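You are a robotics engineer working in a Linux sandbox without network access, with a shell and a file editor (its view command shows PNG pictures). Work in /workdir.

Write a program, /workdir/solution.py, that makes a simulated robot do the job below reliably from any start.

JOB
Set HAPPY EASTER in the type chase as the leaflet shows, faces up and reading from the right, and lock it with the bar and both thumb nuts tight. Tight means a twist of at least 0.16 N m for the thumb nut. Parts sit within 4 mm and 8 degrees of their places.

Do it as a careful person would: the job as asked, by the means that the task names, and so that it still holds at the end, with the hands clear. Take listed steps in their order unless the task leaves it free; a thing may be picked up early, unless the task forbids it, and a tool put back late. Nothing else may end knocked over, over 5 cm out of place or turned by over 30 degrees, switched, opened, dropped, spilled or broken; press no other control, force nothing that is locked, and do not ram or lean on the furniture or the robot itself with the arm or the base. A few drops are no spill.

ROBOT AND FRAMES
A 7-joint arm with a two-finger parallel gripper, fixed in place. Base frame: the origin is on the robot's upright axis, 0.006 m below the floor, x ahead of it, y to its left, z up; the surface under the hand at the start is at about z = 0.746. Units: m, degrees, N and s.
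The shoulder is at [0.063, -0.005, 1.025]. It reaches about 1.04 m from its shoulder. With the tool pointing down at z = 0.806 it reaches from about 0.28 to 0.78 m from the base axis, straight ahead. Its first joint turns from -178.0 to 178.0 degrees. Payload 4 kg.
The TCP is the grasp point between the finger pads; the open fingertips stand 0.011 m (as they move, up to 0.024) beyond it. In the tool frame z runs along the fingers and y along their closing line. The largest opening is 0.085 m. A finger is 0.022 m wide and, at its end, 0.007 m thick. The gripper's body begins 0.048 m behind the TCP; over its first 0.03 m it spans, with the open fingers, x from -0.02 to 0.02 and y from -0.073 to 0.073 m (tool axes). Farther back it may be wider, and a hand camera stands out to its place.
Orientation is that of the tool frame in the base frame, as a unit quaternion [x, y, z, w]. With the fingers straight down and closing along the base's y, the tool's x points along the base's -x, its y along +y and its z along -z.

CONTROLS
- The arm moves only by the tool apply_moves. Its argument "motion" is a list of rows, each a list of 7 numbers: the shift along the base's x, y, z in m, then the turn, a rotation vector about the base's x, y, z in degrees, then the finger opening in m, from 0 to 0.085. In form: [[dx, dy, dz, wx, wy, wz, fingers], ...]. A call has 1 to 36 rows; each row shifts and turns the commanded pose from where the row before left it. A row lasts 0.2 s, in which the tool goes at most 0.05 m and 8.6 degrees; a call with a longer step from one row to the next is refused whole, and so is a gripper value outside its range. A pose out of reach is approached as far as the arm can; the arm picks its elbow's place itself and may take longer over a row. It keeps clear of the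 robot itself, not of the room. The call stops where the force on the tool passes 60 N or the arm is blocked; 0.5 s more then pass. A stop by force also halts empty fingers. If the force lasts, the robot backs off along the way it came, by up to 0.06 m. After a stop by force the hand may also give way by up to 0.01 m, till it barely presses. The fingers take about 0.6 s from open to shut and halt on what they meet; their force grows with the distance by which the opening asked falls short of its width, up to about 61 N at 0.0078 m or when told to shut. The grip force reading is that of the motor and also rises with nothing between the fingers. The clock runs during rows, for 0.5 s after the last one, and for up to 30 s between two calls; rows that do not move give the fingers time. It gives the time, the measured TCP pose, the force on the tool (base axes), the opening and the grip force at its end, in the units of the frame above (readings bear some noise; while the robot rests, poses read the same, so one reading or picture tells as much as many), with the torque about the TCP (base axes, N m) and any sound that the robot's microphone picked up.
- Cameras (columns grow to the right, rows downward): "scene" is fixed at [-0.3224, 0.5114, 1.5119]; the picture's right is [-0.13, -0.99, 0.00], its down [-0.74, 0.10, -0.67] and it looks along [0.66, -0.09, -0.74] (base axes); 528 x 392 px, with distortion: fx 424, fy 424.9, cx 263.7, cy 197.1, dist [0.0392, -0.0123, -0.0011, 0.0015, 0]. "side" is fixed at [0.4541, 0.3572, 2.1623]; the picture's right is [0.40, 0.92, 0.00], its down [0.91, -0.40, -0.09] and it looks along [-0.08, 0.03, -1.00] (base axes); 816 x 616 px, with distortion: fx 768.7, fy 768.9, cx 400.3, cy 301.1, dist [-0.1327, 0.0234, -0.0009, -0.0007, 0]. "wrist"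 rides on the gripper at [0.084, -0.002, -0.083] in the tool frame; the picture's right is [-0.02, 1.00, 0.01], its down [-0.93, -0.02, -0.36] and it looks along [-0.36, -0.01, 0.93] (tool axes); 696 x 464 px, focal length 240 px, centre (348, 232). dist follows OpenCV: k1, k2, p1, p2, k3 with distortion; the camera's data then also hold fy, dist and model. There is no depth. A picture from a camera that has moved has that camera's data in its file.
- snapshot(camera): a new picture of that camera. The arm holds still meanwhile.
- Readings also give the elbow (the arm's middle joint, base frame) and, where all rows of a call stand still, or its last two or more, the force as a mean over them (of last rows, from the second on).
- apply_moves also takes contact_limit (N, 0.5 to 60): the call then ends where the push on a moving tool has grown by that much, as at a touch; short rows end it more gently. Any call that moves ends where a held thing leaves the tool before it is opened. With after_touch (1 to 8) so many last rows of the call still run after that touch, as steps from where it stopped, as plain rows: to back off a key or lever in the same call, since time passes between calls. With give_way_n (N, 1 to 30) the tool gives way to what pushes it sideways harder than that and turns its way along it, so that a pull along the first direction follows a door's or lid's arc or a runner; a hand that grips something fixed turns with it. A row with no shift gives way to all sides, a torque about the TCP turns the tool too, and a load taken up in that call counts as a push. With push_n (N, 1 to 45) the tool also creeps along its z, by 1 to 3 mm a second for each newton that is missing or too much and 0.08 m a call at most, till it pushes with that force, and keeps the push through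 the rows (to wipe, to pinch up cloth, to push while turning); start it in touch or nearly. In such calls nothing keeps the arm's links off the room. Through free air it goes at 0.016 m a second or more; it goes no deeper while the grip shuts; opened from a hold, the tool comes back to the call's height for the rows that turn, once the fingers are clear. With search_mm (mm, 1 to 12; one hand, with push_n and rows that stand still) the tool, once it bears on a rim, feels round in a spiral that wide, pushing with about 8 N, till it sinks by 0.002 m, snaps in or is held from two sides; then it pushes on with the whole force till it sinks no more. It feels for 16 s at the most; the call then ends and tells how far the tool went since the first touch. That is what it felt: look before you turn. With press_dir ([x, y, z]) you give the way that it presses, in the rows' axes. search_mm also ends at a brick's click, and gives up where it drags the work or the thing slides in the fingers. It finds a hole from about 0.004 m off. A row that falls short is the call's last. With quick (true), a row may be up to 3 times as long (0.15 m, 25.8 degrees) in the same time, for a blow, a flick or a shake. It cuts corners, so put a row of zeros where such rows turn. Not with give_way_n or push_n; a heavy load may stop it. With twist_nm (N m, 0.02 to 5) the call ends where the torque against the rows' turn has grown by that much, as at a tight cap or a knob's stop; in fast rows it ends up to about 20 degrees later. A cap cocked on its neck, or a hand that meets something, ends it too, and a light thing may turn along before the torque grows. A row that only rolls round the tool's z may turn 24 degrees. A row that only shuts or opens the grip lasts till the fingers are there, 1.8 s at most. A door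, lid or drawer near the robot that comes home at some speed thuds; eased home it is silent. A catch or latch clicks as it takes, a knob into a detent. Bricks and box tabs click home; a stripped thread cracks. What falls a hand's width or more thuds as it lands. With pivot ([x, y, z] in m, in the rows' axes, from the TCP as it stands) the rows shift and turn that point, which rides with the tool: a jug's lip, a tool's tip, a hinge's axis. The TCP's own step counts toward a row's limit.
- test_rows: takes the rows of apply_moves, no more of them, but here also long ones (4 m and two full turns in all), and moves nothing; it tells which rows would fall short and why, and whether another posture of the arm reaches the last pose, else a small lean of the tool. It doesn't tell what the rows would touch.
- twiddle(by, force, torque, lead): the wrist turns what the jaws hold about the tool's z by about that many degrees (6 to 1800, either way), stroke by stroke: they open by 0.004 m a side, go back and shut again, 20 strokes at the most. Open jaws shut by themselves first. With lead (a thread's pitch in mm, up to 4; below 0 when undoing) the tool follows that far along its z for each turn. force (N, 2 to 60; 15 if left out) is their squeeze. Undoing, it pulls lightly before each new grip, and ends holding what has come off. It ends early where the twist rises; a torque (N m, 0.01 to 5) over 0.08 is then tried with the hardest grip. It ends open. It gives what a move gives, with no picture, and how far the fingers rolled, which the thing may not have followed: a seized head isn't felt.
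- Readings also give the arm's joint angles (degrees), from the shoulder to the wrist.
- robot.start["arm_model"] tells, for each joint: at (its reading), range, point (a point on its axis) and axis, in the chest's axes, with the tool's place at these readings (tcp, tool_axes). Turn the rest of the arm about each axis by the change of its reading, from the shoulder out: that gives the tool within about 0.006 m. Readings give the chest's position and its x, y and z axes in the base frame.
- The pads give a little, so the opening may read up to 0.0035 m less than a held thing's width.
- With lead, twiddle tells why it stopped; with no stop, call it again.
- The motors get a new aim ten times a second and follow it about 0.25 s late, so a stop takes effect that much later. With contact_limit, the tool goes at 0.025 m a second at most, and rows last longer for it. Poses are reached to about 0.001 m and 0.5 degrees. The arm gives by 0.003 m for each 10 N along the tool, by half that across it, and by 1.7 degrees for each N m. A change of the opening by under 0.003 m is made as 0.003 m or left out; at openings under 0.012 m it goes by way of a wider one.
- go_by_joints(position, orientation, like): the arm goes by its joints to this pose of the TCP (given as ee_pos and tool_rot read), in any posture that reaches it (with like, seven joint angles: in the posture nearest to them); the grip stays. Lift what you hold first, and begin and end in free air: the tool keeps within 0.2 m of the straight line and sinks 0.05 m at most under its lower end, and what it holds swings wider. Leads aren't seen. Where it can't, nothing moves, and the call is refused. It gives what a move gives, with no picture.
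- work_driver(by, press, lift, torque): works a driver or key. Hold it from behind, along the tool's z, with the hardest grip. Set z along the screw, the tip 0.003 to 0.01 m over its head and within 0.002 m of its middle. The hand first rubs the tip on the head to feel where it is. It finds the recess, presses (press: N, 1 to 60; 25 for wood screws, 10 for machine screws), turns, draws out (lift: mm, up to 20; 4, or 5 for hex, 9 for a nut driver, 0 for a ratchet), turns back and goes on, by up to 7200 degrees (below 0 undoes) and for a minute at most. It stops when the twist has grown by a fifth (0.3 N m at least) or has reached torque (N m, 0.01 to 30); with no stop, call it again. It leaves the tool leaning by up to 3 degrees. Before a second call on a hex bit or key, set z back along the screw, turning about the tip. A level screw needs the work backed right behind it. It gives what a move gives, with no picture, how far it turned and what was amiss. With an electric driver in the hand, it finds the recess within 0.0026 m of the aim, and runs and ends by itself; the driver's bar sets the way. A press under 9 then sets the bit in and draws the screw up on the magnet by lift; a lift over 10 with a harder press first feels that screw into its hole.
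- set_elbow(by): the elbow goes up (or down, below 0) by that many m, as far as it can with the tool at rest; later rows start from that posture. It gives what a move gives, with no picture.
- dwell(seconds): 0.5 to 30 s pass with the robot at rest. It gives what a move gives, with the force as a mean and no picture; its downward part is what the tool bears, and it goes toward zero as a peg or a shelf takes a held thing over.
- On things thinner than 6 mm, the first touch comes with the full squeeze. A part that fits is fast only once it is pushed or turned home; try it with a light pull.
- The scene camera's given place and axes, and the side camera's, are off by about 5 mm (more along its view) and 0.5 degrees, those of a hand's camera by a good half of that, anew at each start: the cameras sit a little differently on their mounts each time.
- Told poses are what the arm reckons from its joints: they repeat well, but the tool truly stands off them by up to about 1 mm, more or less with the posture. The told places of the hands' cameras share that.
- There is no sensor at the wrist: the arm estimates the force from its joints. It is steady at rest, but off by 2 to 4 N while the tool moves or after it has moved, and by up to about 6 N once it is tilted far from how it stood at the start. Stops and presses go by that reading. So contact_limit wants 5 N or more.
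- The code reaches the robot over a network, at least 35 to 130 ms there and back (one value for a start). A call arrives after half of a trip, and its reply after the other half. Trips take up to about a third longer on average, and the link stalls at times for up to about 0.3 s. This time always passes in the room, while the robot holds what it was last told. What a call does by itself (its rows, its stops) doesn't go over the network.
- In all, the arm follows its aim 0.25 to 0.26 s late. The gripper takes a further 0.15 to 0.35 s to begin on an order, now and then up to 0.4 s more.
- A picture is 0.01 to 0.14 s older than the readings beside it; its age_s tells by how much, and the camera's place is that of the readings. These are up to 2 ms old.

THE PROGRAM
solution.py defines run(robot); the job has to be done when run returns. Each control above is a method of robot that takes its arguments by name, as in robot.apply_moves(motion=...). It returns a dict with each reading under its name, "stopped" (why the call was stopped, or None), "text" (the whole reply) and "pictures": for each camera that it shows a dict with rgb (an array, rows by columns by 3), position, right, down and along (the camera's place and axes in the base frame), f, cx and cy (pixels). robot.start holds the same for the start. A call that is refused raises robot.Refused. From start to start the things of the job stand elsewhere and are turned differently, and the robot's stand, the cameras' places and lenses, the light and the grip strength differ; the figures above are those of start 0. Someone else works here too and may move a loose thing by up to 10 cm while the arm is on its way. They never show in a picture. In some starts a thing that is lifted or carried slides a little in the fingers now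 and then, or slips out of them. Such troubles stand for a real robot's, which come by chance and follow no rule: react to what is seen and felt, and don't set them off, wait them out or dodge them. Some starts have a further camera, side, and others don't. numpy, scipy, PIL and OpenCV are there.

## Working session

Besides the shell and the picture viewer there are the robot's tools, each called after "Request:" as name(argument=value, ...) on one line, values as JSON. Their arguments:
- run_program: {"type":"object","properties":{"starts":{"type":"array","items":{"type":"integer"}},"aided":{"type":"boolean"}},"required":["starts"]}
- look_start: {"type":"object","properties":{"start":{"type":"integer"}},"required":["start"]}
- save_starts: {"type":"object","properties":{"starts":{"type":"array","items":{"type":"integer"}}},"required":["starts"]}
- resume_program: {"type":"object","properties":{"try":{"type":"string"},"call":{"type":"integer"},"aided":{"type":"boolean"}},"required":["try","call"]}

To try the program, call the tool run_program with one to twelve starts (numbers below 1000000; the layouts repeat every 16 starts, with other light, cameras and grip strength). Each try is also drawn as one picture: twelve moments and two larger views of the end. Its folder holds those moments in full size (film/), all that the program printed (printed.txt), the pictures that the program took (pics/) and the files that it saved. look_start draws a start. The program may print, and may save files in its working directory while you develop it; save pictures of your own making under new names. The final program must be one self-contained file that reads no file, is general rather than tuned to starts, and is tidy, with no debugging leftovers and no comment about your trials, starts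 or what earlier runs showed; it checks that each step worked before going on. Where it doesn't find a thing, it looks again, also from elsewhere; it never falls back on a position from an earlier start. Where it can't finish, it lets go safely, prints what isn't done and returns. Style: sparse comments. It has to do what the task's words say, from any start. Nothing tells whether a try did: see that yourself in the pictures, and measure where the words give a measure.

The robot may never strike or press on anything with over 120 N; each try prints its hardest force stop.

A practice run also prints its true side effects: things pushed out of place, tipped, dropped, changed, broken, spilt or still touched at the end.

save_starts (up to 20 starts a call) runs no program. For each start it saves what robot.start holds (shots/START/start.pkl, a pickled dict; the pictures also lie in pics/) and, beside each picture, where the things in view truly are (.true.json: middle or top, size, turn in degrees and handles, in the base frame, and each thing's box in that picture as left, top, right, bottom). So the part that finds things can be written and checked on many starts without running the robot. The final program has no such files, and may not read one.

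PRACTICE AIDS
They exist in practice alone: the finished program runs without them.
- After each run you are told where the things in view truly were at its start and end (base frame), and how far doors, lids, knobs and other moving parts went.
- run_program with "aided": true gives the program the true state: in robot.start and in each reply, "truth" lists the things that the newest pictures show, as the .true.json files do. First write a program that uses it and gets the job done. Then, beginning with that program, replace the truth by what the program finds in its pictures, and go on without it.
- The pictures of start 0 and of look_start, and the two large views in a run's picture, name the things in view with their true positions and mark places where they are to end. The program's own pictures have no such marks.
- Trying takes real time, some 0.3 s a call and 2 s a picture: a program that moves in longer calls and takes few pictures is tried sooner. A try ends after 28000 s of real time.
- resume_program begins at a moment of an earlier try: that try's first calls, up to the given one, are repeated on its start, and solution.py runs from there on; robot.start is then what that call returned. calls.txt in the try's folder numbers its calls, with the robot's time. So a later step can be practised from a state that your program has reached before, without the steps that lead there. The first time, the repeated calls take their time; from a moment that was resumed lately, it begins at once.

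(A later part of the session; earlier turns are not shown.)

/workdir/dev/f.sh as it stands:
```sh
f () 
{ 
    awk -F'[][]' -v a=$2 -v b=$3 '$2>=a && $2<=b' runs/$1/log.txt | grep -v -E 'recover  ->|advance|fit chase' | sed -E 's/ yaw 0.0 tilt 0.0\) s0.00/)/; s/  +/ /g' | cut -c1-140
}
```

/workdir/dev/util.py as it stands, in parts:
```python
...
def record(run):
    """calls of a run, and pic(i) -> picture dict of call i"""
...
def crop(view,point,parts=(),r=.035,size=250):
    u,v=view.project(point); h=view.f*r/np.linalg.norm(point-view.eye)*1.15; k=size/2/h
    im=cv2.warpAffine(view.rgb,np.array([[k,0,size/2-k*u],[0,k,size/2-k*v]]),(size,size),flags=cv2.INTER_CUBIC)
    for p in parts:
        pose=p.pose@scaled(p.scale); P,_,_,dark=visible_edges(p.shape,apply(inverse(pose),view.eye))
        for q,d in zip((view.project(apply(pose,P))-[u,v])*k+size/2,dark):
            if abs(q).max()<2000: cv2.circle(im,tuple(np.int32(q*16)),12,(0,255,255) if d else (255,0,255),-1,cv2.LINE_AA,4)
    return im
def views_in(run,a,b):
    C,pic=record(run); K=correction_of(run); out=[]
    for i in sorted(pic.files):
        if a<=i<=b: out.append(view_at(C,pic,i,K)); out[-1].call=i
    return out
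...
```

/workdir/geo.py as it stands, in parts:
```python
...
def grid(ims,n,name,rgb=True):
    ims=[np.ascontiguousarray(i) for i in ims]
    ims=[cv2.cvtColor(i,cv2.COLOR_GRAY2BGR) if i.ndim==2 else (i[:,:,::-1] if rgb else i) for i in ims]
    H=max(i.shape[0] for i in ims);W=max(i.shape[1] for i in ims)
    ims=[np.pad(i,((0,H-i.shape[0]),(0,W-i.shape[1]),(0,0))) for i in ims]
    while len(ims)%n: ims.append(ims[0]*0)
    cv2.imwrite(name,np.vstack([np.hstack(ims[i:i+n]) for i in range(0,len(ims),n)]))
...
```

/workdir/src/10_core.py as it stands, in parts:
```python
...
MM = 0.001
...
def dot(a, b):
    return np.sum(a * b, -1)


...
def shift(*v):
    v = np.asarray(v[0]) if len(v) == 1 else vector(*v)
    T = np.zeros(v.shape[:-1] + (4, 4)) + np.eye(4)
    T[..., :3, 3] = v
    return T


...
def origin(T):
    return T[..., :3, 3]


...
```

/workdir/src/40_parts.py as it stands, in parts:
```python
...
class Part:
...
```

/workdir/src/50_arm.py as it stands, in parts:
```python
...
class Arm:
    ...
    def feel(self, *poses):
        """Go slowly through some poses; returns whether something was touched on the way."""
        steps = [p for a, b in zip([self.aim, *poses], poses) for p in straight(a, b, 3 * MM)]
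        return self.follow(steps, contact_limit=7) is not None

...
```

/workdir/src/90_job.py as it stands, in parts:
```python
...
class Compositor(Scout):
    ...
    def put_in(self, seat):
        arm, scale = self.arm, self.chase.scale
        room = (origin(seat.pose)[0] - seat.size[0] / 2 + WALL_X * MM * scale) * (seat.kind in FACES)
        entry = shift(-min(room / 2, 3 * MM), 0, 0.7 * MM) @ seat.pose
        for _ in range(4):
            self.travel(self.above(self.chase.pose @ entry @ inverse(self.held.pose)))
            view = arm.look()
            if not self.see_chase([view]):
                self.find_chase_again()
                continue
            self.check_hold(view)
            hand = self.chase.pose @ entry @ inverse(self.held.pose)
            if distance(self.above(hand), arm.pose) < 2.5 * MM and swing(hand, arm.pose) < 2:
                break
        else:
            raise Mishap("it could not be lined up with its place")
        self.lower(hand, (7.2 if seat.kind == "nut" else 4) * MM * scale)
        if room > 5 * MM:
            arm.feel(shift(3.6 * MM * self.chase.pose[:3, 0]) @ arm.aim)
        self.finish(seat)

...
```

```bash
cd /workdir; python3 -m dev.jt 027_start132 124 158; python3 - <<'E'
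from dev.util import *
C,pic=record('027_start132')
for i in (128,129,130,152,153,154,155): print(i,{k:v for k,v in C[i][1].items() if k!='motion'},C[i][2]['ee_pos'],C[i][2]['force'],C[i][2]['stopped'],C[i][2]['text'][330:700].replace('\n',' | '))
F,K=pickle.load(open('/workdir/runs/027_start132/fits.pkl','rb'))
f=[f for f in F if f[0]==158 and f[1][0][0]=='daisy'][0]
p=Part(*f[1][0])
V=views_in('027_start132',158,182)
grid([crop(v,p.centre,[],.03,230) for v in V][:15],5,'v/a.jpg')
E
```

```text
124 apply_ 5 [  2  55 -26  71  25  60 104] st [ 15 592 798 120   0   0] el [0.41 0.01 1.27] 
126 apply_ 27 [ 58  47  22  88 -21  50 -81] st [ 45 532 797 -98   0   0] el [0.23 0.26 1.31] 
128 apply_ 12 [ 58  49  21  88 -22  47 -81] st [ 45 531 772 -98   0  -1] el [0.23 0.27 1.3 ] 
129 apply_ 3 [ 57  49  21  92 -22  43 -80] st [ 45 522 763 -98   0   0] el [0.24 0.26 1.3 ] 
130 apply_ 2 [ 58  48  21  92 -22  43 -80] st [ 45 521 763 -98   1   0] el [0.23 0.26 1.3 ] 
131 apply_ 3 [ 57  49  20  92 -22  44 -80] st [ 45 520 763 -98   0   0] el [0.24 0.26 1.3 ] 
132 apply_ 5 [ 58  46  22  91 -21  47 -81] st [ 45 520 795 -98   0   0] el [0.23 0.25 1.32] 
134 apply_ 11 [ 60  43  14  73 -10  66 -60] st [ 52 569 894 -67   0   0] el [0.21 0.24 1.33] 
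136 apply_ 8 [ 68  29  10 106   0  28 -45] st [ 58 521 877 -43  18  -4] el [0.14 0.19 1.39] 
138 apply_ 11 [ 32  20 -14 124  14  19  18] st [ 44 419 876  31  18   1] el [0.18 0.07 1.42] 
140 apply_ 7 [ 27  22 -10 121   3  20   6] st [ 38 437 873   8  18   2] el [0.2  0.07 1.42] 
142 apply_ 7 [30 30 -9 97  5 54  5] st [ 36 458 895   9   0   0] el [0.24 0.1  1.39] 
144 apply_ 15 [ 79  38 -11 106  12  37 -38] st [ 87 442 794 -28   0   0] el [0.11 0.26 1.35] 
146 apply_ 9 [ 80  41 -10 107  12  33 -39] st [ 87 441 769 -28   0   0] el [0.11 0.27 1.34] 
147 apply_ 3 [ 80  41 -10 107  12  33 -39] st [ 87 441 770 -28   0   0] el [0.11 0.27 1.34] 
148 apply_ 6 [ 79  37 -12 105  11  39 -38] st [ 87 442 809 -28   0   0] el [0.11 0.25 1.36] 
150 apply_ 15 [ 22  50 -32  83  30  55  65] st [ 40 541 808  87   0   0] el [0.36 0.12 1.3 ] 
152 apply_ 12 [ 23  52 -31  85  32  52  64] st [ 40 541 782  88   0  -1] el [0.37 0.12 1.28] 
153 apply_ 3 [ 25  53 -30  85  32  51  61] st [ 41 538 774  85   0  -1] el [0.37 0.13 1.28] 
154 apply_ 2 [ 24  53 -30  85  32  51  61] st [ 41 538 774  85   0  -1] el [0.37 0.13 1.28] 
155 apply_ 2 [ 24  53 -30  85  32  50  62] st [ 41 538 774  86   0   0] el [0.37 0.13 1.28] 
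156 apply_ 3 [ 24  53 -30  85  32  50  62] st [ 41 538 774  86   0   0] el [0.37 0.13 1.28] 
157 apply_ 5 [ 23  51 -31  84  30  53  63] st [ 40 540 796  86   0   0] el [0.36 0.12 1.29] 
128 {'contact_limit': 7} [0.4335, 0.3781, 0.7719] [-1.4, -0.3, -0.4] stopped in row 12: the force on the tool changed by as much as was asked; the commanded pose now lies on the row's line, as far along as the tool got  | chest position: [-0.0002, 0.0, 1.0247] | chest axes: [[1.0, 0.0, 0.0], [0.0, 1.0, 0.0], [0.0, 0.0, 1.0]] | stopped in row 12: the force on the tool changed by as much as was asked; the commanded pose now lies on the row's line, as far along as the tool got
129 {'push_n': 6, 'search_mm': 3, 'press_dir': [0, 0, -1]} [0.4289, 0.3689, 0.7634] [2.7, 1.0, 0.5] None  tool's z of: [120.0, -320.0] | the tool went since the first touch: [-0.0047, -0.0089, 0.0002] | chest position: [-0.0001, 0.0, 1.0247] | chest axes: [[1.0, 0.0, -0.0001], [0.0, 1.0, 0.0], [0.0001, 0.0, 1.0]]
130 {'contact_limit': 7} [0.4284, 0.3688, 0.7635] [2.7, 1.5, -2.8] None st position: [-0.0001, 0.0, 1.0247] | chest axes: [[1.0, 0.0, -0.0001], [0.0, 1.0, 0.0], [0.0001, 0.0, 1.0]]
152 {'contact_limit': 7} [0.475, 0.3464, 0.7825] [-0.9, -0.8, 0.6] stopped in row 12: the force on the tool changed by as much as was asked; the commanded pose now lies on the row's line, as far along as the tool got  position: [-0.0002, 0.0, 1.0247] | chest axes: [[1.0, 0.0, 0.0], [0.0, 1.0, 0.0], [0.0, 0.0, 1.0]] | stopped in row 12: the force on the tool changed by as much as was asked; the commanded pose now lies on the row's line, as far along as the tool got
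153 {'push_n': 6, 'search_mm': 3, 'press_dir': [0, 0, -1]} [0.4684, 0.3503, 0.7742] [-4.8, -6.6, 7.0] None  tool's z of: [300.0, -130.0] | the tool went since the first touch: [-0.0067, 0.0038, 0.0] | chest position: [-0.0004, -0.0002, 1.0247] | chest axes: [[1.0, 0.0, 0.0002], [0.0, 1.0, 0.0002], [-0.0002, -0.0002, 1.0]]
154 {'contact_limit': 7} [0.4684, 0.3503, 0.7742] [-3.0, -5.4, 3.7] None hest position: [-0.0003, -0.0001, 1.0247] | chest axes: [[1.0, 0.0, 0.0001], [0.0, 1.0, 0.0001], [-0.0001, -0.0001, 1.0]]
155 {'contact_limit': 7} [0.4685, 0.3502, 0.7742] [-5.8, -3.1, 5.0] None est position: [-0.0004, -0.0001, 1.0247] | chest axes: [[1.0, 0.0, 0.0002], [0.0, 1.0, 0.0001], [-0.0002, -0.0001, 1.0]]
```

View /workdir/v/a.jpg

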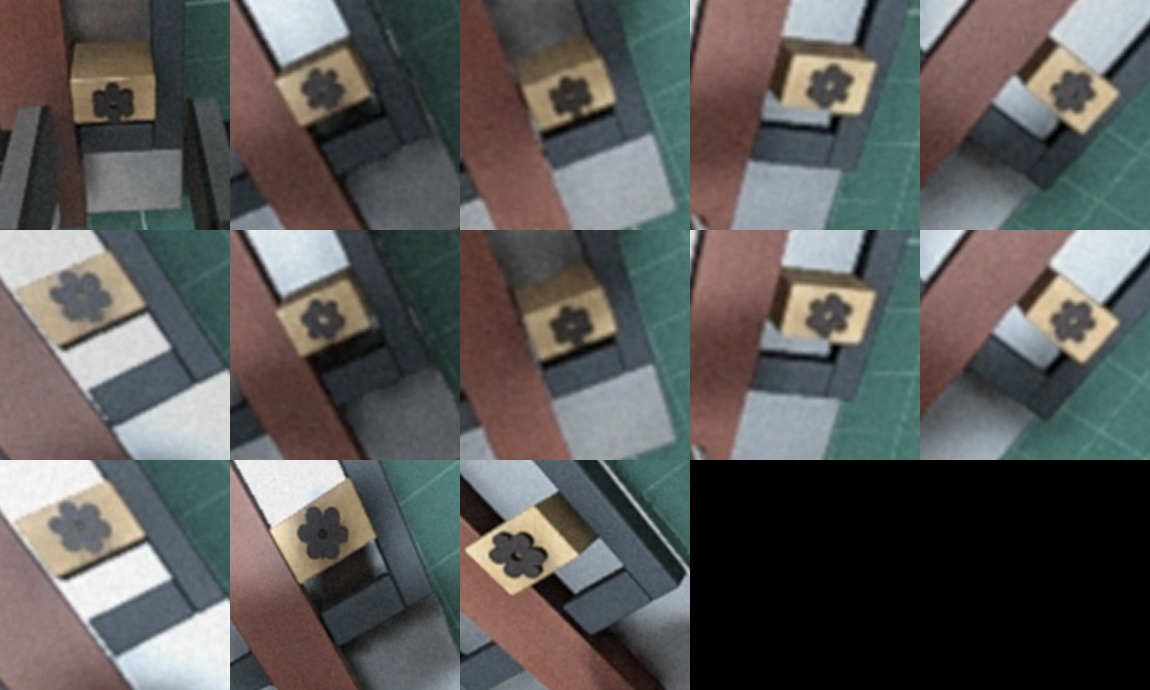

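```bash
cd /workdir; python3 - <<'E'
from dev.util import *
n=0
for d in sorted(glob.glob('/workdir/runs/0[12]*_start*')):
    if os.path.basename(d)<'017': continue
    try: C,pic=record(d)
    except Exception as e: continue
    for i,(nm,k,r) in enumerate(C):
        if 'search_mm' in k:
            p=C[i-1]; import re
            print(os.path.basename(d),i,'w%.0f'%(r['width']*1e3),(p[2]['stopped'] or '')[11:17],'/',len(p[1]['motion']),'F0',C[i-3][2].get('force'),'F',p[2]['force'],'moved',np.round((np.array(r['ee_pos'])-p[2]['ee_pos'])*1e3,1),'t%.1f'%(r['time_s']-p[2]['time_s']))
C,pic=record('027_start132'); print(C[153][2]['text'])
E
grep -h ' lower ' runs/027_*/log.txt | sed -E 's/.*None//' | tr -d '[]' | awk '{printf "%s ",$3}'
```

```text
017_start21 139 w23 row 12 / 12 F0 [1.7, 0.8, -1.3] F [-0.5, -0.6, -0.5] moved [-1.  -0.3 -8.8] t5.0
018_start21 123 w23 row 13 / 13 F0 [1.7, 1.4, -0.7] F [1.0, -1.8, 0.8] moved [-0.2  0.6 -8.9] t3.9
018_start21 491 w23 row 12 / 12 F0 [1.1, -0.8, -2.1] F [0.6, -0.2, -1.2] moved [-1.1  0.  -9.5] t4.7
019_start103 236 w23 row 12 / 12 F0 [0.7, -0.6, 0.0] F [0.8, -0.5, -0.2] moved [-0.9 -1.1 -9.2] t4.3
019_start104 143 w24 row 12 / 12 F0 [-1.0, 0.6, 0.9] F [-0.2, 0.0, 1.5] moved [ 0.5 -0.4 -8.3] t6.3
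019_start105 149 w25 row 12 / 12 F0 [0.8, 1.0, -2.7] F [0.1, 0.8, 1.4] moved [ -0.8  -0.9 -10.5] t5.7
019_start105 186 w25 row 13 / 13 F0 [-0.2, 1.6, -0.2] F [-0.6, 0.7, -0.9] moved [ 0.  -1.7 -8.7] t7.5
019_start105 507 w25 row 9: / 12 F0 [0.9, 1.2, 0.9] F [0.3, 1.6, 0.4] moved [  0.8  -1.  -19.7] t8.2
019_start105 747 w23 row 8: / 8 F0 [1.3, 0.9, -0.4] F [1.3, 1.3, -0.9] moved [ 1.5  0.3 -2.7] t6.3
019_start96 123 w24 row 11 / 12 F0 [2.6, -0.1, -0.2] F [1.1, -1.5, 2.8] moved [ -0.4   0.1 -10.1] t7.8
020_start119 121 w23 row 12 / 12 F0 [2.0, 0.6, -0.8] F [1.0, -1.1, -0.5] moved [-1.9 -1.1 -8.9] t4.4
020_start119 230 w23 row 13 / 13 F0 [0.9, -0.1, -2.6] F [2.6, 1.3, -1.1] moved [-0.2  0.1 -8.8] t3.4
020_start120 749 w22 row 8: / 8 F0 [3.6, 1.1, -0.6] F [2.8, 0.5, -0.3] moved [-3.9 -1.8 -3. ] t17.4
020_start121 145 w25 row 13 / 13 F0 [2.6, -0.7, 0.4] F [2.0, -0.8, -0.2] moved [ 1.  -2.9 -8.9] t18.0
022_start123 129 w22 row 13 / 13 F0 [1.8, -1.8, -1.7] F [1.1, 0.4, -0.6] moved [ 0.1 -1.3 -7.6] t7.1
022_start124 119 w22 row 12 / 12 F0 [-1.1, -0.4, -0.1] F [0.6, -0.4, 3.8] moved [ 0.4  3.5 -9.6] t8.4
022_start124 402 w22 row 13 / 13 F0 [0.3, -1.1, 1.0] F [-0.1, -1.4, 1.6] moved [ 0.2 -0.3 -8.4] t4.0
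022_start125 145 w24 row 12 / 12 F0 [-3.2, -1.7, -0.2] F [-2.3, 0.6, 0.0] moved [  0.9  -0.7 -11.6] t6.4
022_start126 614 w20 row 9: / 9 F0 [1.1, -0.5, 1.5] F [0.9, -1.0, 2.9] moved [ 0.5 -1.2 -2.3] t17.4
022_start127 127 w23 row 11 / 12 F0 [-0.5, 0.1, 0.4] F [1.0, 0.2, 2.4] moved [-1.4 -1.7 -6.2] t7.6
022_start127 182 w23 row 12 / 12 F0 [-1.0, 0.4, 0.5] F [-0.6, 0.3, 0.3] moved [-0.4 -1.4 -8.8] t17.8
022_start127 197 w23 row 12 / 12 F0 [0.1, 1.5, -0.1] F [-0.5, 0.2, -0.4] moved [-1.  -1.9 -9. ] t18.0
022_start127 298 w23 row 12 / 12 F0 [0.3, 0.2, 1.3] F [-0.5, 0.2, 2.9] moved [-1.   0.5 -8.8] t3.4
022_start128 133 w25 row 13 / 13 F0 [-1.4, 0.3, 1.0] F [0.3, -0.8, 0.0] moved [-0.1  0.8 -6.2] t6.1
023_start18 205 w24 row 13 / 13 F0 [0.1, -1.5, 0.0] F [0.8, 0.4, -0.8] moved [-0.6 -0.8 -9.5] t5.4
024_start19 182 w24 row 12 / 12 F0 [-1.4, 2.1, 1.2] F [-0.7, 2.8, 0.9] moved [ 0.  -0.3 -8.2] t3.3
026_start22 188 w24 row 13 / 13 F0 [-0.6, 0.0, -0.9] F [-0.8, 0.2, -0.4] moved [ 0.2  0.3 -9.8] t7.9
026_start22 481 w24 row 11 / 12 F0 [-1.4, 1.1, -2.4] F [-1.3, 0.8, -0.1] moved [ 0.4 -0.8 -9.6] t3.3
026_start22 742 w24 row 8: / 13 F0 [-0.6, 0.1, -2.2] F [-1.2, -0.5, -0.8] moved [-1.4  3.8 -0.2] t17.2
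026_start22 744 w24 row 4: / 9 F0 [-1.2, -0.5, -0.8] F [-0.3, -0.5, -1.0] moved [1.1 2.2 0.3] t17.1
026_start22 746 w24 row 4: / 9 F0 [-0.3, -0.5, -1.0] F [-1.2, 1.2, -0.9] moved [-3.1  2.4 -0.1] t17.2
026_start22 767 w24 row 8: / 12 F0 [-2.0, -0.1, -2.3] F [-0.7, 0.8, 0.1] moved [ -3.9   0.5 -11. ] t9.4
026_start22 769 w24 row 4: / 4 F0 [-0.7, 0.8, 0.1] F [-1.0, -0.3, -2.2] moved [  3.6  -2.8 -10.1] t7.3
026_start22 891 w24 row 8: / 12 F0 [0.4, 1.8, -1.8] F [0.1, 0.0, -2.7] moved [ -0.3   0.2 -20. ] t3.8
026_start22 1547 w24 row 9: / 13 F0 [-0.4, 0.2, -2.0] F [-1.9, 0.2, -0.4] moved [ -1.4  -0.7 -20.4] t4.1
026_start26 135 w22 row 12 / 13 F0 [0.1, 0.2, 0.6] F [0.7, 1.5, 2.2] moved [-1.5 -0.7 -9.3] t5.4
026_start26 249 w22 row 12 / 12 F0 [1.3, -0.8, 1.5] F [0.4, -0.7, 0.0] moved [-4.2 -0.7 -8.2] t9.5
026_start26 335 w22 row 9: / 12 F0 [0.7, -0.2, 0.9] F [0.8, 0.6, 1.6] moved [ -3.3  -0.9 -18.5] t18.6
026_start26 420 w22 row 9: / 13 F0 [1.3, 0.9, 0.2] F [0.7, 0.5, 1.4] moved [  1.4   1.5 -17.8] t16.1
026_start26 873 w22 row 12 / 12 F0 [0.6, -0.9, 3.1] F [0.1, 0.7, 3.6] moved [-0.2  0.4 -8.7] t3.3
026_start26 1358 w22 row 12 / 12 F0 [0.8, 1.0, 1.6] F [0.3, 1.3, 3.3] moved [-0.4  1.2 -8.2] t3.5
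027_start130 225 w24 row 12 / 12 F0 [2.1, 1.9, -1.0] F [1.0, 0.6, 2.9] moved [-0.4  0.8 -9. ] t3.6
027_start132 129 w22 row 12 / 12 F0 [0.3, -1.9, 0.3] F [-1.4, -0.3, -0.4] moved [-4.6 -9.2 -8.5] t15.0
027_start132 153 w22 row 12 / 12 F0 [-1.4, -0.5, -1.3] F [-0.9, -0.8, 0.6] moved [-6.6  3.9 -8.3] t8.1
027_start132 269 w22 row 13 / 13 F0 [-0.7, -1.5, -0.1] F [-0.8, -0.4, 0.3] moved [-4.7  0.3 -8.3] t8.8
027_start132 328 w22 row 11 / 12 F0 [-1.3, 0.0, -0.7] F [-1.7, -0.3, 1.5] moved [  0.1  -0.3 -10.7] t3.3
027_start132 409 w22 row 13 / 13 F0 [0.7, -0.8, -0.9] F [-1.2, -0.5, 1.6] moved [ 1.   0.1 -8.4] t3.2
027_start134 162 w24 row 13 / 13 F0 [-0.6, 0.8, -1.0] F [-0.2, 0.8, 0.3] moved [  0.4  -0.4 -10.1] t4.6
027_start138 153 w22 row 12 / 12 F0 [0.6, -0.6, 1.5] F [0.7, 0.5, 1.4] moved [-0.8 -1.8 -8.4] t4.9
027_start138 255 w22 row 9: / 13 F0 [1.0, 0.5, 0.3] F [1.9, -0.1, 0.8] moved [  3.6  -0.4 -18.5] t18.8
time_s: 314.3
ee_pos: [0.4684, 0.3503, 0.7742]
tool_rot: [0.453, 0.891, -0.004, 0.007]
force: [-4.8, -6.6, 7.0]
mean force: [-0.64, -2.1, 5.6]
wrist_torque: [0.07, -0.22, 0.01]
width: 0.0221
gripper_force: 33.0
joint angles: [24.6, 52.7, -29.5, 85.3, 31.7, 50.7, 61.2]
elbow: [0.3651, 0.1329, 1.2821]
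joints allow a turn about the tool's z of: [300.0, -130.0]
the tool went since the first touch: [-0.0067, 0.0038, 0.0]
chest position: [-0.0004, -0.0002, 1.0247]
chest axes: [[1.0, 0.0, 0.0002], [0.0, 1.0, 0.0002], [-0.0002, -0.0002, 1.0]]
-0.21 -0.27 -0.32 -1. -1.24 -0.95 -0.69 -0.9 -0.22 -0.69 -1.14 -0.57 -0.53 -0.35 -1.19 4.36 3.57 0.29 0.53 -0.1 -1.27 -0.68 -1.12 -0.61 -0.15 -0.32 -0.54 -1.03 -0.42 -0.75 -0.9 0.01 4.22 4. -0.49 -0.82 0.33 -0.5 0.56 0.23 0.15 0.25 0.37 0.35 -0.16 -0.79 -1.36 -0.57 -1.28 4.81 5.46 -1.04 -1.04 -0.71 -1.13 -0.53 -0.74 -0.58 -0.26 -1.28 0.04 -0.56 -0.01 0.27 0.45 -0.23 -0.49 4.62 4.52 -0.67 -0.69 -0.34 -0.8 -0.41 -0.27 -0.02 -0.21 -0.53 -0.76 -0.04 -0.32 0.03 -0.2 -0.07 5.81 5.15 -0.1 -0.34 0.31 0.32 -0.01 0.21 -0.06 -0.71 -0.5 -0.11 -0.48 -0.95 -0.95 -0.24 0.27 0.04 -1.4 -0.72 0.97 -0.39 -0.47 -0.44 -0.41 0.42 5.36 4.29 
```

```bash
cd /workdir; python3 - <<'E'
from dev.ed import *
sub('90','''            arm.feel(shift(3.6 * MM * self.chase.pose[:3, 0]) @ arm.aim)
''','''            right = self.chase.pose[:3, 0]
            to_go = 3 * MM + dot(origin(hand) - origin(arm.aim), right)
            arm.feel(shift((max(to_go, 0) + 0.6 * MM) * right) @ arm.aim)
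''')
E
for s in 129 138 133; do echo == $s; grep -E 'identify.*(None|block|tilt [1-9])|take_stock|overview|!!|search' runs/027_start$s/log.txt | grep -v 'no place to look' | sed -E 's/  +/ /g' | cut -c1-150; done
```

```text
== 129
[1] overview 0 t=0
[93] identify [360 296 765] True -> None 
[119] identify [464 144 765] False -> None 
[123] identify [876 244 765] False -> None 
[127] identify [-46 210 765] False -> None 
[131] identify [884 368 765] False -> None 
[131] take_stock [325 437 767] 0.8 -> None ({'H': 1}, ['N', 'B'])
[156] overview t=284
[202] search [325 437 767] 0.9 t=326
[216] take_stock [325 437 767] 0.9 -> None ({}, ['N', 'B'])
[309] !! take E(272.7 706.4 750.3 yaw -93.5 tilt 0.0) s0.95 grip(c24 w24 r14 lean8) there is no clear way for the hand
[309] !! take E(272.7 706.4 750.3 yaw -93.5 tilt 0.0) s0.95 grip(c24 w24 r14 lean8) there is no clear way for the hand
== 138
[1] overview 0 t=0
[135] identify [ 740 -494 747] False -> None 
[139] identify [688 132 747] False -> None 
[143] identify [968 196 747] False -> None 
[143] take_stock [434 -34 749] 0.8 -> None ({'E': 1, 'nut': 1}, ['N', 'B'])
[153] apply_moves ['push_n', 'search_mm', 'press_dir'] row 3: it sank and bears again, or is held from two sides [0.9, 2.2, 2.4] 
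[312] overview t=589
[358] search [436 -36 749] 0.9 t=629
[377] identify [ 740 -496 747] True -> None 
[379] take_stock [436 -36 749] 0.9 -> None ({}, ['N', 'B'])
== 133
[1] overview 0 t=0
[75] identify [ 430 -216 750] True -> N(440.6 -217.4 744.8 yaw -171.1 tilt 90.0) s0.80 
[83] identify [ 704 -202 750] True -> T(699.4 -207.4 739.3 yaw -49.0 tilt 23.3) s0.91 
[117] identify [ 912 -368 750] False -> None 
[121] identify [802 -54 750] False -> None 
[121] take_stock [571 48 752] 0.8 -> None ({'H': 1}, ['N', 'N', 'B'])
[146] overview t=241
[193] search [571 48 752] 0.9 t=287
[205] identify [ 432 -218 750] True -> N(440.2 -217.7 745.0 yaw 100.4 tilt 90.0) s0.83 
[213] identify [ 912 -368 750] False -> None 
[217] identify [802 -54 750] False -> None 
[217] take_stock [571 48 752] 0.9 -> None ({'H': 1}, ['B', 'N', 'N'])
```

```bash
cd /workdir; . dev/f.sh; f 027_start129 200 216; f 027_start138 358 379;  f 027_start133 200 250| grep -v -E 'held|fit '; python3 -m dev.ident 027_start133 75 205
```

```text
[202] search [325 437 767] 0.9 t=326
[203] set_elbow ['by'] None [-0.4, -0.5, 0.4] 
[208] set_elbow ['by'] None [-0.2, -0.9, -0.7] 
[216] identify [396 210 765] True -> H(393.5 209.4 750.6 yaw -55.3 tilt 0.0) s0.86 
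[216] take_stock [325 437 767] 0.9 -> None ({}, ['N', 'B'])
[216] take H(393.5 209.4 750.6 yaw 124.7 tilt 0.0) s0.86 grip(c2 w24 r14 lean0) t=351
[358] search [436 -36 749] 0.9 t=629
[370] identify [ 412 -386 747] True -> nut(411.6 -387.6 740.3 yaw -3.6 tilt 0.0) s0.79 
[371] set_elbow ['by'] None [0.8, -0.6, 1.8] 
[377] !! look_at [ 740 -496 747] there is no place to look from
[377] !! look_at [ 740 -496 747] there is no place to look from
[377] identify [ 740 -496 747] True -> None 
[379] identify [ 438 -254 747] True -> E(438.5 -252.6 740.6 yaw -51.1 tilt 0.0) s0.76 
[379] take_stock [436 -36 749] 0.9 -> None ({}, ['N', 'B'])
[379] take E(438.5 -252.6 740.6 yaw -51.1 tilt 0.0) s0.76 grip(c3 w22 r14 lean0) t=694
[205] identify [ 432 -218 750] True -> N(440.2 -217.7 745.0 yaw 100.4 tilt 90.0) s0.83 
[209] identify [532 300 750] True -> N(533.5 303.1 742.5 yaw -81.9 tilt 0.0) s0.90 
[213] identify [ 912 -368 750] False -> None 
[217] identify [802 -54 750] False -> None 
[217] take_stock [571 48 752] 0.9 -> None ({'H': 1}, ['B', 'N', 'N'])
[217] take N(440.2 -217.7 745.0 yaw 100.4 tilt 90.0) s0.83 grip(c11 w23 r14 lean75) t=345
[223] set_down [ 16 579 760 -96 -6 -56] t=362
[232] identify [617 150 749] True -> H(620.8 155.2 734.9 yaw -81.1 tilt 0.0) s0.90 
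[232] take H(620.8 155.2 734.9 yaw -81.1 tilt 0.0) s0.90 grip(c1 w23 r14 lean0) t=380
[238] put_in H(37.5 23.5 0.0) t=390
[241] lower [ 4 474 779 153 0 0] 0.003819 -> None [ 0.03 0.32 -0.34]
[245] in_place H(37.5 23.5 0.0) -> True 
[245] install A(18.1 23.5 0.0) t=405
[245] take A(454.8 -185.5 743.1 yaw 162.8 tilt 0.0) s0.88 grip(c4 w23 r14 lean0) t=405
75 was N(440.6 -217.4 744.8 yaw -171.1 tilt 90.0) s0.80  now ('N', array([ 440.6, -217.4,  744.8]), 90, 0.8, np.float64(0.999)) table 734.7
205 was N(440.2 -217.7 745.0 yaw 100.4 tilt 90.0) s0.83  now ('N', array([ 440.2, -217.7,  745. ]), 90, 0.83, np.float64(0.998)) table 734.7
```

View /workdir/v/a.jpg

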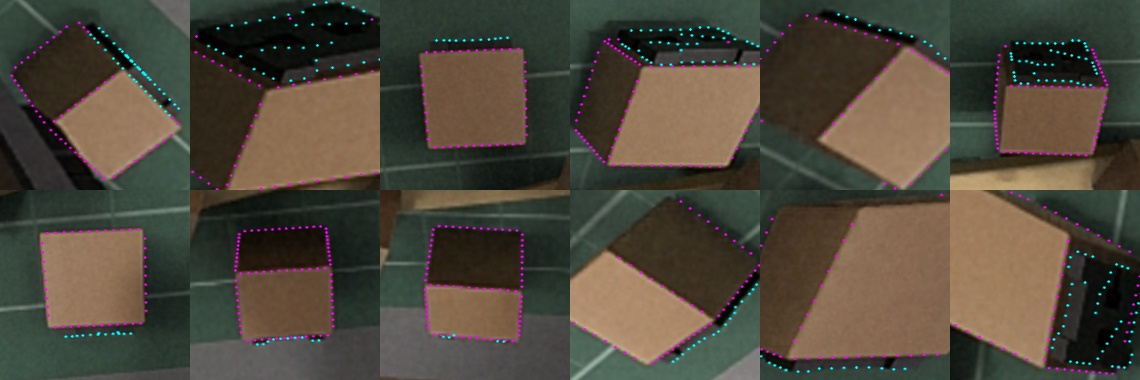

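```bash
cd /workdir; . dev/f.sh; f 027_start138 60 143 | grep identify | cut -c1-100; python3 -m dev.ident 027_start138 370 379
```

```text
[67] identify [ 278 -248 747] True -> nut(276.3 -248.4 733.1 yaw -1.0 tilt 0.0) s0.87 
[77] identify [ 412 -384 747] True -> nut(411.1 -387.6 740.1 yaw -1.2 tilt 0.0) s0.73 
[77] identify [ 430 -326 747] True -> T(432.2 -326.4 740.3 yaw 66.2 tilt 0.0) s0.84 
[79] identify [ 294 -178 747] True -> A(291.9 -177.5 732.8 yaw 82.8 tilt 0.0) s0.87 
[89] identify [ 436 -254 747] True -> E(438.5 -252.6 740.5 yaw -50.9 tilt 0.0) s0.68 
[91] identify [ 504 -296 747] True -> A(505.7 -296.4 739.9 yaw 131.2 tilt 0.0) s0.80 
[99] identify [ 380 -176 747] True -> P(380.8 -172.4 740.4 yaw 24.0 tilt 0.0) s0.76 
[99] identify [ 500 -184 747] True -> Y(499.9 -185.1 740.6 yaw 135.3 tilt 0.0) s0.79 
[103] identify [462 118 747] True -> S(464.0 123.2 733.0 yaw -17.0 tilt 0.0) s0.87 
[115] identify [522 192 747] True -> H(522.8 192.6 740.7 yaw 169.2 tilt 0.0) s0.80 
[117] identify [380 144 747] True -> R(380.9 144.0 740.7 yaw 128.7 tilt 0.0) s0.85 
[121] identify [634 262 747] True -> daisy(636.7 262.6 733.1 yaw 161.5 tilt 0.0) s0.95 
[123] identify [466 232 747] True -> N(466.5 233.1 740.7 yaw -87.2 tilt 0.0) s0.85 
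[125] identify [614 352 747] True -> egg(617.3 354.1 733.3 yaw -161.6 tilt 0.0) s0.93 
[127] identify [310 160 747] True -> P(310.0 157.0 733.1 yaw -36.1 tilt 0.0) s0.92 
[131] identify [402 292 747] True -> B(401.2 291.8 740.0 yaw -83.5 tilt 0.0) s0.87 
[131] identify [402 358 747] True -> daisy(402.3 359.7 740.6 yaw 53.2 tilt 0.0) s0.91 
[131] identify [328 322 747] True -> E(327.1 322.8 733.1 yaw -75.5 tilt 0.0) s0.88 
[135] identify [ 740 -494 747] False -> None 
[139] identify [688 132 747] False -> None 
[143] identify [968 196 747] False -> None 
370 was nut(411.6 -387.6 740.3 yaw -3.6 tilt 0.0) s0.79  now ('nut', array([ 412. , -387.9,  740.1]), 0, 0.76, np.float64(1.0)) table 732.4
379 was E(438.5 -252.6 740.6 yaw -51.1 tilt 0.0) s0.76  now None table 732.4
```

View /workdir/v/a.jpg

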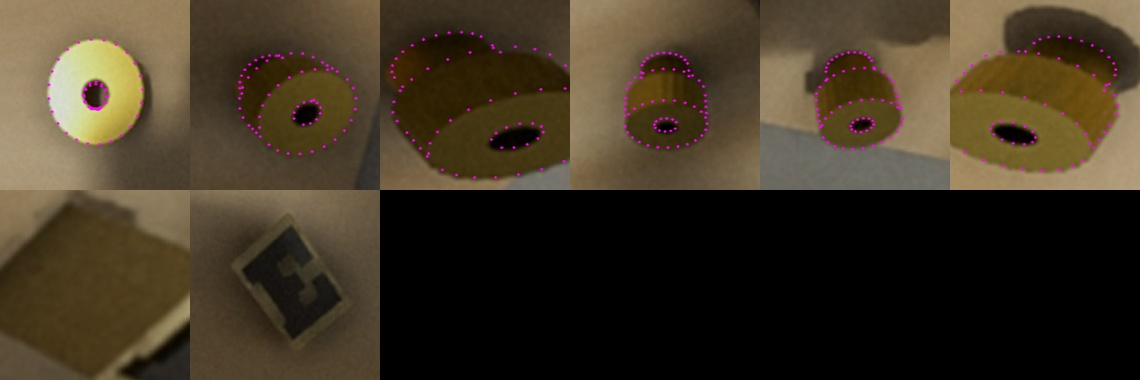

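```bash
cd /workdir; cat src/20_view.py src/30_fit.py src/88_nut.py
```

```text
# ---------------------------------------------------------------- the hand and its camera

OPEN = 0.085
PAD = 11 * MM


def fingertip(opening):
    """How far the fingertips stand beyond the TCP."""
    return np.sqrt(0.0572 ** 2 - (opening / 2 - 0.006) ** 2) - 0.0332


def hand_boxes(opening):
    """The fingers in eight boxes, then palm, wrist and camera, in the tool frame."""
    half, tip = opening / 2 / MM, fingertip(opening) / MM
    finger = ((11, 7.5, -8, 0), (11, 11, -22, -8), (11, 16, -38, -22), (20, 31, -62, -37))
    reach = 62 + half / 4
    return [*(span((-x, x), (side * half, side * (half + y)), (tip + back, tip + front))
              for x, y, back, front in finger for side in (1, -1)),
            span((-20, 20), (-reach, reach), (-100, tip - 60)),
            span((-39, 39), (-43, 43), (-150, -62)),
            span((-46, 46), (-46, 46), (-350, -130)),
            span((40, 92), (-48, 48), (-215, -135)),
            span((40, 112), (-28, 28), (-125, -74))]


@functools.lru_cache(32)
def hand_points(opening, room=2 * MM):
    """Points all over the hand, with some room round the pads and more round the rest."""
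    boxes = hand_boxes(opening)
    pads = [surface(box + np.outer([-1, 1], [room, room, 0]), 4 * MM) for box in boxes[:6]]
    rest = [surface(box + [[-5 * MM], [5 * MM]], 12 * MM if box[1, 2] > -0.1 else 20 * MM) for box in boxes[6:]]
    return np.vstack(pads + rest)


class View:
    """A picture with the pose of its camera (x right, y down, z along)."""

    def __init__(self, picture, hand=None, opening=OPEN, correction=np.eye(4)):
        self.rgb = np.ascontiguousarray(picture["rgb"], np.uint8)
        self.f, self.centre = picture["f"], np.array([picture["cx"], picture["cy"]]) - 0.5
        self.told = shift(picture["position"])
        axes = np.transpose([picture["right"], picture["down"], picture["along"]])
        self.told[:3, :3] = Rotation.from_matrix(axes).as_matrix()
        self.hand, self.opening = hand, opening
        self.correct(correction)

    def correct(self, correction):
        self.pose = self.told @ correction
        self.eye = origin(self.pose)
        vars(self).pop("halved", None)
        self.free = np.ones(self.rgb.shape[:2], np.uint8)
        if self.hand is not None:
            margin = 9 if np.allclose(correction, np.eye(4)) else 2
            for box in hand_boxes(self.opening)[:9]:
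                self.blank(self.free, apply(self.hand, np.maximum(corners(box), [-1, -1, -0.085])), margin)

    def grain(self):
        """Each pixel's edge direction as a doubled-angle vector, longer for a clearer edge."""
        smooth = cv2.GaussianBlur(tones(self.rgb), (0, 0), 0.9)
        u, v = (cv2.Sobel(smooth, cv2.CV_32F, a, 1 - a, scale=1 / 8) for a in (1, 0))
        doubled = np.dstack([(u * u - v * v).sum(2), 2 * (u * v).sum(2)])
        size = np.sqrt(np.linalg.norm(doubled, axis=2, keepdims=True))
        return np.int8(127 * doubled / (size * size + 3 * size + 4))

    def blank(self, mask, points, margin):
        """Clear the outline of some points in a mask of the picture."""
        if np.min((points - self.eye) @ self.pose[:3, 2]) > 0.005:
            hull = cv2.convexHull(np.round(self.project(points)).astype(np.int32))
            cv2.fillConvexPoly(mask, hull, 0)
            cv2.polylines(mask, [hull], True, 0, 2 * margin)

    def without(self, parts, behind):
        """The picture's free area, less the parts that may hide another one."""
        mask = self.free.copy()
        depth = np.linalg.norm(behind.centre - self.eye) + behind.size[0] - behind.size[1]
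        for part in parts:
            if np.linalg.norm(part.centre - self.eye) < depth + 0.01 and part.outline()[:, 2].max() > behind.centre[2] - 0.004:
                self.blank(mask, part.outline(), 1)
        return mask

    def project(self, points, pose=None):
        pose = self.pose if pose is None else pose
        local = (points - pose[:3, 3]) @ pose[:3, :3]
        return local[..., :2] / np.maximum(local[..., 2:], 1e-4) * self.f + self.centre

    def rays(self, pixels):
        flat = (np.asarray(pixels, float) - self.centre) / self.f
        return flat @ self.pose[:3, :2].T + self.pose[:3, 2]

    def at_height(self, pixels, z):
        rays = self.rays(pixels)
        return self.eye + rays * ((z - self.eye[2]) / np.minimum(rays[..., 2], -1e-3))[..., None]

    def sees(self, points):
        return pick(self.free, self.project(points)) > 0

    def homography(self, plane):
        lens = np.array([[self.f, 0, self.centre[0]], [0, self.f, self.centre[1]], [0, 0, 1]])
        return lens @ (inverse(self.pose) @ plane)[:3, [0, 1, 3]]

    def rectified(self, image, plane, size, step, method=cv2.INTER_LINEAR):
        """The image on a square grid about a plane's origin: columns along its x, rows along its y."""
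        corner = plane @ shift((X + Y) * (1 - size) / 2 * step)
        return warped(image, self.homography(corner) * [step, step, 1], (size, size), method)

    def halved(self):
        small = copy.copy(self)
        vars(small).pop("grain", None)
        small.rgb = cv2.resize(self.rgb, None, fx=0.5, fy=0.5, interpolation=cv2.INTER_AREA)
        small.free = cv2.resize(self.free, small.rgb.shape[1::-1], interpolation=cv2.INTER_NEAREST)
        small.f, small.centre = self.f / 2, (self.centre - 0.5) / 2
        return small


def warped(image, homography, shape, method=cv2.INTER_LINEAR):
    return cv2.warpPerspective(image, homography, shape[1::-1], flags=method | cv2.WARP_INVERSE_MAP)


def disc(radius):
    return cv2.getStructuringElement(cv2.MORPH_ELLIPSE, (2 * radius + 1, 2 * radius + 1))


def pick(image, pixels):
    """The image's nearest values, and zero outside it."""
    u, v = np.moveaxis(np.round(np.clip(pixels, -1, 1e4)).astype(int), -1, 0)
    inside = (u >= 0) & (v >= 0) & (u < image.shape[1]) & (v < image.shape[0])
    values = image[v * inside, u * inside]
    return values * (inside if image.ndim == 2 else inside[..., None])


def tones(rgb):
    """Brightness, red against green, and yellow against blue."""
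    return cv2.transform(rgb.astype(np.float32), np.array([[.35, .45, .2], [1.2, -1.2, 0], [.4, .4, -.8]]))


# ---------------------------------------------------------------- fitting shapes to edges

class Prism:
    """Closed outlines (mm, the inside on their left) drawn out between two heights."""

    def __init__(self, loops, low, high, dark=False, step=2.0):
        self.low, self.high, self.dark = low * MM, high * MM, dark
        rim, along, posts, before, after = [], [], [], [], []
        for loop in loops:
            loop = np.array(loop, float)
            sides = np.roll(loop, -1, 0) - loop
            for corner, side, last in zip(loop, sides, np.roll(sides, 1, 0)):
                count = max(1, int(np.linalg.norm(side) / step + 0.3))
                rim += [corner + side * (i + 0.75) / (count + 0.5) for i in range(count)]
                along += [unit(side)] * count
                for z in np.arange(low + 2, high - 1.9, step):
                    posts.append([*corner, z])
                    before.append(unit(last))
                    after.append(unit(side))
        self.rim, self.along = np.array(rim) * MM, np.array(along)
        self.posts = np.reshape(posts, (-1, 3)) * MM
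        self.before, self.after = np.reshape(before, (-1, 2)), np.reshape(after, (-1, 2))
        self.origin = np.min(loops[0], axis=0) - 1
        self.plan = np.zeros(np.int32(np.ptp(loops[0], axis=0) * 5 + 10)[::-1], np.uint8)
        cv2.fillPoly(self.plan, [np.int32(np.round((loop - self.origin) * 5)) for loop in loops], 1)

    def contains(self, points):
        inside = (points[..., 2] > self.low) & (points[..., 2] < self.high)
        inside[inside] = pick(self.plan, (points[inside][:, :2] / MM - self.origin) * 5) > 0
        return inside

    def edges(self, eye):
        """Points on the edges that face an eye, their directions, and which way the open air lies."""
        def outward(along):
            return np.c_[along[:, 1], -along[:, 0], np.zeros(len(along))]

        count = len(self.rim)
        flat, side, up = np.c_[self.along, np.zeros(count)], outward(self.along), np.tile(Z, (count, 1))
        points = np.vstack([np.c_[self.rim, [self.high] * count], np.c_[self.rim, [self.low] * count], self.posts])
        along = np.vstack([flat, flat, np.tile(Z, (len(self.posts), 1))])
        first, second = np.vstack([side, side, outward(self.before)]), np.vstack([up, -up, outward(self.after)])
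        sight = unit(eye - points)
        a, b = np.sum(first * sight, 1), np.sum(second * sight, 1)
        keep = a * b < 0
        if not self.dark and self.high - self.low > 5 * MM:
            keep |= (np.minimum(a, b) > 0.15) & (np.sum(first * second, 1) < 0.5)
        return points[keep], along[keep], unit(first + second)[keep]


def rectangle(x, y):
    return np.array([(-x, -y), (x, -y), (x, y), (-x, y)])


def circle(radius, x=0.0, count=24):
    angles = np.arange(count) * 2 * np.pi / count
    return np.c_[x + radius * np.cos(angles), radius * np.sin(angles)]


SIGHT_STEPS = np.array([0.3, 1, 2, 3, 4.5, 6, 8, 11, 14, 18, 23, 29, 36, 45]) * MM


def visible_edges(shape, eye):
    found = [prism.edges(eye) for prism in shape]
    points, along, air = (np.vstack(column) for column in zip(*found))
    dark = np.concatenate([[prism.dark] * len(edges[0]) for prism, edges in zip(shape, found)]) > 0
    lines = (points + air * 0.4 * MM)[:, None] + unit(eye - points)[:, None] * SIGHT_STEPS[:, None]
    lines[..., 2] += np.where(air[:, 2:] < 0, 0.3 * MM, 0)
    clear = ~np.any([prism.contains(lines).any(1) for prism in shape], 0)
    return points[clear], along[clear], air[clear], dark[clear]


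def nearest_edges(image, pixels, normals, dark, reach):
    """Offset along each normal to the best edge within reach, and that edge's strength."""
    steps = np.arange(-reach - 1.5, reach + 1.6, 0.5)
    sideways = normals[:, ::-1] * [1, -1]
    profile = 0
    for side in (-1.2, 0, 1.2):
        grid = (pixels + side * sideways)[:, None] + normals[:, None] * steps[:, None]
        profile += tones(cv2.remap(image, np.float32(grid), None, cv2.INTER_LINEAR, borderMode=cv2.BORDER_REPLICATE))
    slope = (profile[:, 3:] - profile[:, :-3]) / 4.5
    steps = (steps[3:] + steps[:-3]) / 2
    wrong_way = dark[:, None] & (slope[..., 0] < 0) & (slope.sum(2) < 0)
    strength = np.linalg.norm(slope, axis=2) * np.where(wrong_way, 0.05, 1)
    left, middle, right = strength[:, :-2], strength[:, 1:-1], strength[:, 2:]
    peak = (middle >= left) & (middle > right)
    best = np.argmax(peak * np.sqrt(middle) * np.exp(-(steps[1:-1] / reach) ** 2), 1)
    left, middle, right, peak = (a[np.arange(len(best)), best] for a in (left, middle, right, peak))
    fraction = np.clip((right - left) / np.maximum(4 * middle - 2 * left - 2 * right, 1e-6), -1, 1)
    return steps[best + 1] + 0.5 * fraction, middle * peak


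def fit_edges(sightings, spread, reaches):
    """Fit parameters of known spread so that shapes lie on the pictures' edges.

    A sighting is (shape, view, mask, place); place(parameters, view) gives the shape's and the camera's pose.
    Returns the parameters, the share of edge points that found an edge, and their number.
    """
    spread = np.array(spread, float)
    state, free = np.zeros(len(spread)), np.flatnonzero(spread)
    share, count = 0.0, 0
    for reach in reaches:
        rows, offsets, strengths = [], [], []
        for shape, view, mask, place in sightings:
            def pixels_of(points, state):
                pose, camera = place(state, view)
                return view.project(apply(pose, points), camera)

            pose, camera = place(state, view)
            points, along, air, dark = visible_edges(shape, apply(inverse(pose), camera[:3, 3]))
            pixels = pixels_of(points, state)
            seen = pick(mask[4:-4, 4:-4], pixels - 4) > 0
            if seen.sum() < 6:
                continue
            points, along, air, dark, pixels = (a[seen] for a in (points, along, air, dark, pixels))
            normals = unit(pixels_of(points + along * MM, state) - pixels)[:, ::-1] * [1, -1]
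            normals[np.sum(normals * (pixels_of(points + air * MM, state) - pixels), 1) < 0] *= -1
            offset, strength = nearest_edges(view.rgb, pixels, normals, dark, reach)
            moved = [pixels_of(points, state + 0.01 * step) - pixels for step in np.diag(spread)[free]]
            rows.append(np.sum(np.array(moved) * normals, 2).T * 100)
            offsets.append(offset)
            strengths.append(strength)
        if not rows:
            return state, 0.0, 0
        rows, offsets, strengths = np.vstack(rows), np.concatenate(offsets), np.concatenate(strengths)
        step = np.zeros(len(free))
        for width in (reach, reach / 2, reach / 4, reach / 4):
            weight = strengths ** 2 / (strengths ** 2 + 16) / (1 + ((offsets - rows @ step) / width) ** 2) ** 2
            weighted = rows.T * weight / max(1, reach / 2) ** 2
            step = np.linalg.solve(weighted @ rows + np.eye(len(free)), weighted @ offsets - state[free] / spread[free])
        state[free] += step * spread[free]
        hit = (np.abs(offsets - rows @ step) < 0.8) & (strengths > 2.5)
        share, count = hit.mean(), hit.sum()
    return state, share, count


def edge_scores(shape, pose, offsets, view):
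    """How well the shape lies on edges, from -1 to 1, for each of many shifts of its pose."""
    points, along, _, _ = visible_edges(shape, apply(inverse(pose), view.eye))
    points, ahead = apply(pose, points), apply(pose, points + along * MM)
    u, v = unit(view.project(ahead) - view.project(points)).T
    pixels = view.project(points + offsets[:, None])
    match = np.sum(pick(view.grain, pixels) * np.c_[v * v - u * u, -2 * u * v], 2)
    return np.sum(match * pick(view.free, pixels), 1) / (127 * len(points) + 1)


# ---------------------------------------------------------------- the nuts

PITCH = 1 * MM
TIGHT = 0.16
FIRM = {4: 0.32, 8: 0.26, 30: 0.18}  # mean twist in N m over so many readings; single ones are rough


class Tightening:
    """Runs a held nut down its stud, stroke by stroke, pressing on it so that the chase stays put."""

    def __init__(self, job, seat):
        self.job, self.arm, self.seat = job, job.arm, seat
        self.grip, self.sweep = stroke_for(self.nut(), job.surroundings())
        self.left, self.total, self.dragged, self.depth = self.sweep, 0, 0, 3 * MM
        self.height, self.idle = self.look(), [self.arm.twist]

    def nut(self):
        return self.job.placed(self.seat)

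    def about_stud(self, angles):
        return about(origin(self.nut().pose), turn(Z, -angles))

    def look(self):
        """Follow the chase, which may turn along; returns how high the nut stands over the bar."""
        view, chase = self.arm.look(), self.job.chase
        offsets = lattice(around(1, 1), around(1, 1), [0]) * MM
        guesses = [Part("forme", pose, chase.scale).slid([view], offsets) for pose in self.about_stud(np.arange(40)) @ chase.pose]
        seen = best_of(guess.fitted([view], [1, 1, 0, 0, 0, 0.7], (4, 3, 2, 1.5), [self.nut()])
                       for guess in [guesses[0], *best_of(guesses, 2)])[0]
        if seen.share > 0.45:
            self.dragged += wrap(bearing(chase.pose[:3, 0]) - bearing(seen.pose[:3, 0]))
            self.job.chase = chase.at(seen.pose)
        nut = self.nut().slid([view], np.outer(np.arange(-1, 12, 0.5) * MM, Z)).fitted([view], [0.1, 0.1, 2, 0, 0, 0], (3, 2, 1.5))
        return origin(nut.pose)[2] - origin(self.nut().pose)[2]

    def twist(self):
        """The twist beyond what is read while the nut runs free."""
        return self.arm.twist - np.median(self.idle)

    def press(self, depth):
        self.arm.follow([raised(self.arm.aim, -depth)])

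    def let_go(self):
        """Returns the twist that goes off the hand as it opens, which is free of the reading's drift."""
        loaded, self.left = self.arm.twist, 0
        self.arm.fingers(self.grip.width + SQUEEZE)
        return loaded - self.arm.twist

    def regrip(self):
        arm = self.arm
        self.let_go()
        hand = raised(self.nut().pose, max(self.height, 0)) @ self.grip.pose
        back = to_stance(hand)[3] - arm.stance[3]
        arm.go(self.about_stud(np.linspace(back, 0, 2 + int(abs(back) / 8))) @ hand)
        self.height, self.left = self.look(), self.sweep
        self.idle.append(arm.twist)
        arm.fingers(self.grip.width - SQUEEZE)
        if not arm.grips():
            raise Mishap("the fingers lost it")
        self.press(self.depth)

    def screw(self, angle, step, **options):
        """Turn clockwise by up to an angle, following the thread; returns whether the hand was stopped."""
        if self.total > 11 * 360:
            raise Mishap("it does not get tight")
        if self.left < step:
            self.regrip()
        arm, angles = self.arm, np.arange(step, min(angle, self.left) + 0.01, step)
        start = arm.stance[3]
        stopped = arm.follow(raised(self.about_stud(angles) @ arm.aim, -PITCH * angles / 360), rest=1, **options)
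        done = max(start - arm.stance[3], step) if stopped else angles[-1]
        self.left, self.total, self.height = self.left - done, self.total + done, self.height - PITCH * done / 360
        if stopped:
            self.press(self.depth)
        return bool(stopped)

    def feels_firm(self):
        """Turn on in small steps while the nut resists, till it resists enough or takes even the hard-pressed chase along."""
        twists = []
        while len(twists) < 6 or np.mean(twists[-6:]) > 0.07 or self.dragged > 1.5:
            for _ in range(2):
                self.screw(2, 2)
                twists.append(self.twist())
            self.look()
            if any(sum(twists[-count:]) > count * least for count, least in FIRM.items()):
                return True
            if self.dragged > 3:
                if self.depth > 7 * MM:
                    return True
                self.press(3 * MM)
                self.depth, self.dragged = self.depth + 3 * MM, 0
            self.dragged *= 0.8
        return False

    def run(self):
        self.press(self.depth)
        margin = 0
        while margin < 0.1:
            free = (self.height - 1.1 * MM) / PITCH * 360
            stopped = self.screw(free, 6, twist_nm=0.35) if free > 24 else self.screw(12, 4, twist_nm=0.28)
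            self.look()
            if self.dragged > 2 or self.height < 2 * MM and (stopped or self.twist() > TIGHT):
                if self.feels_firm():
                    margin += max(self.let_go() - TIGHT, 0)
            else:
                self.idle.append(self.arm.twist)
                self.dragged = 0
        if self.look() > 2 * MM:
            raise Mishap("it jams on the stud")
```

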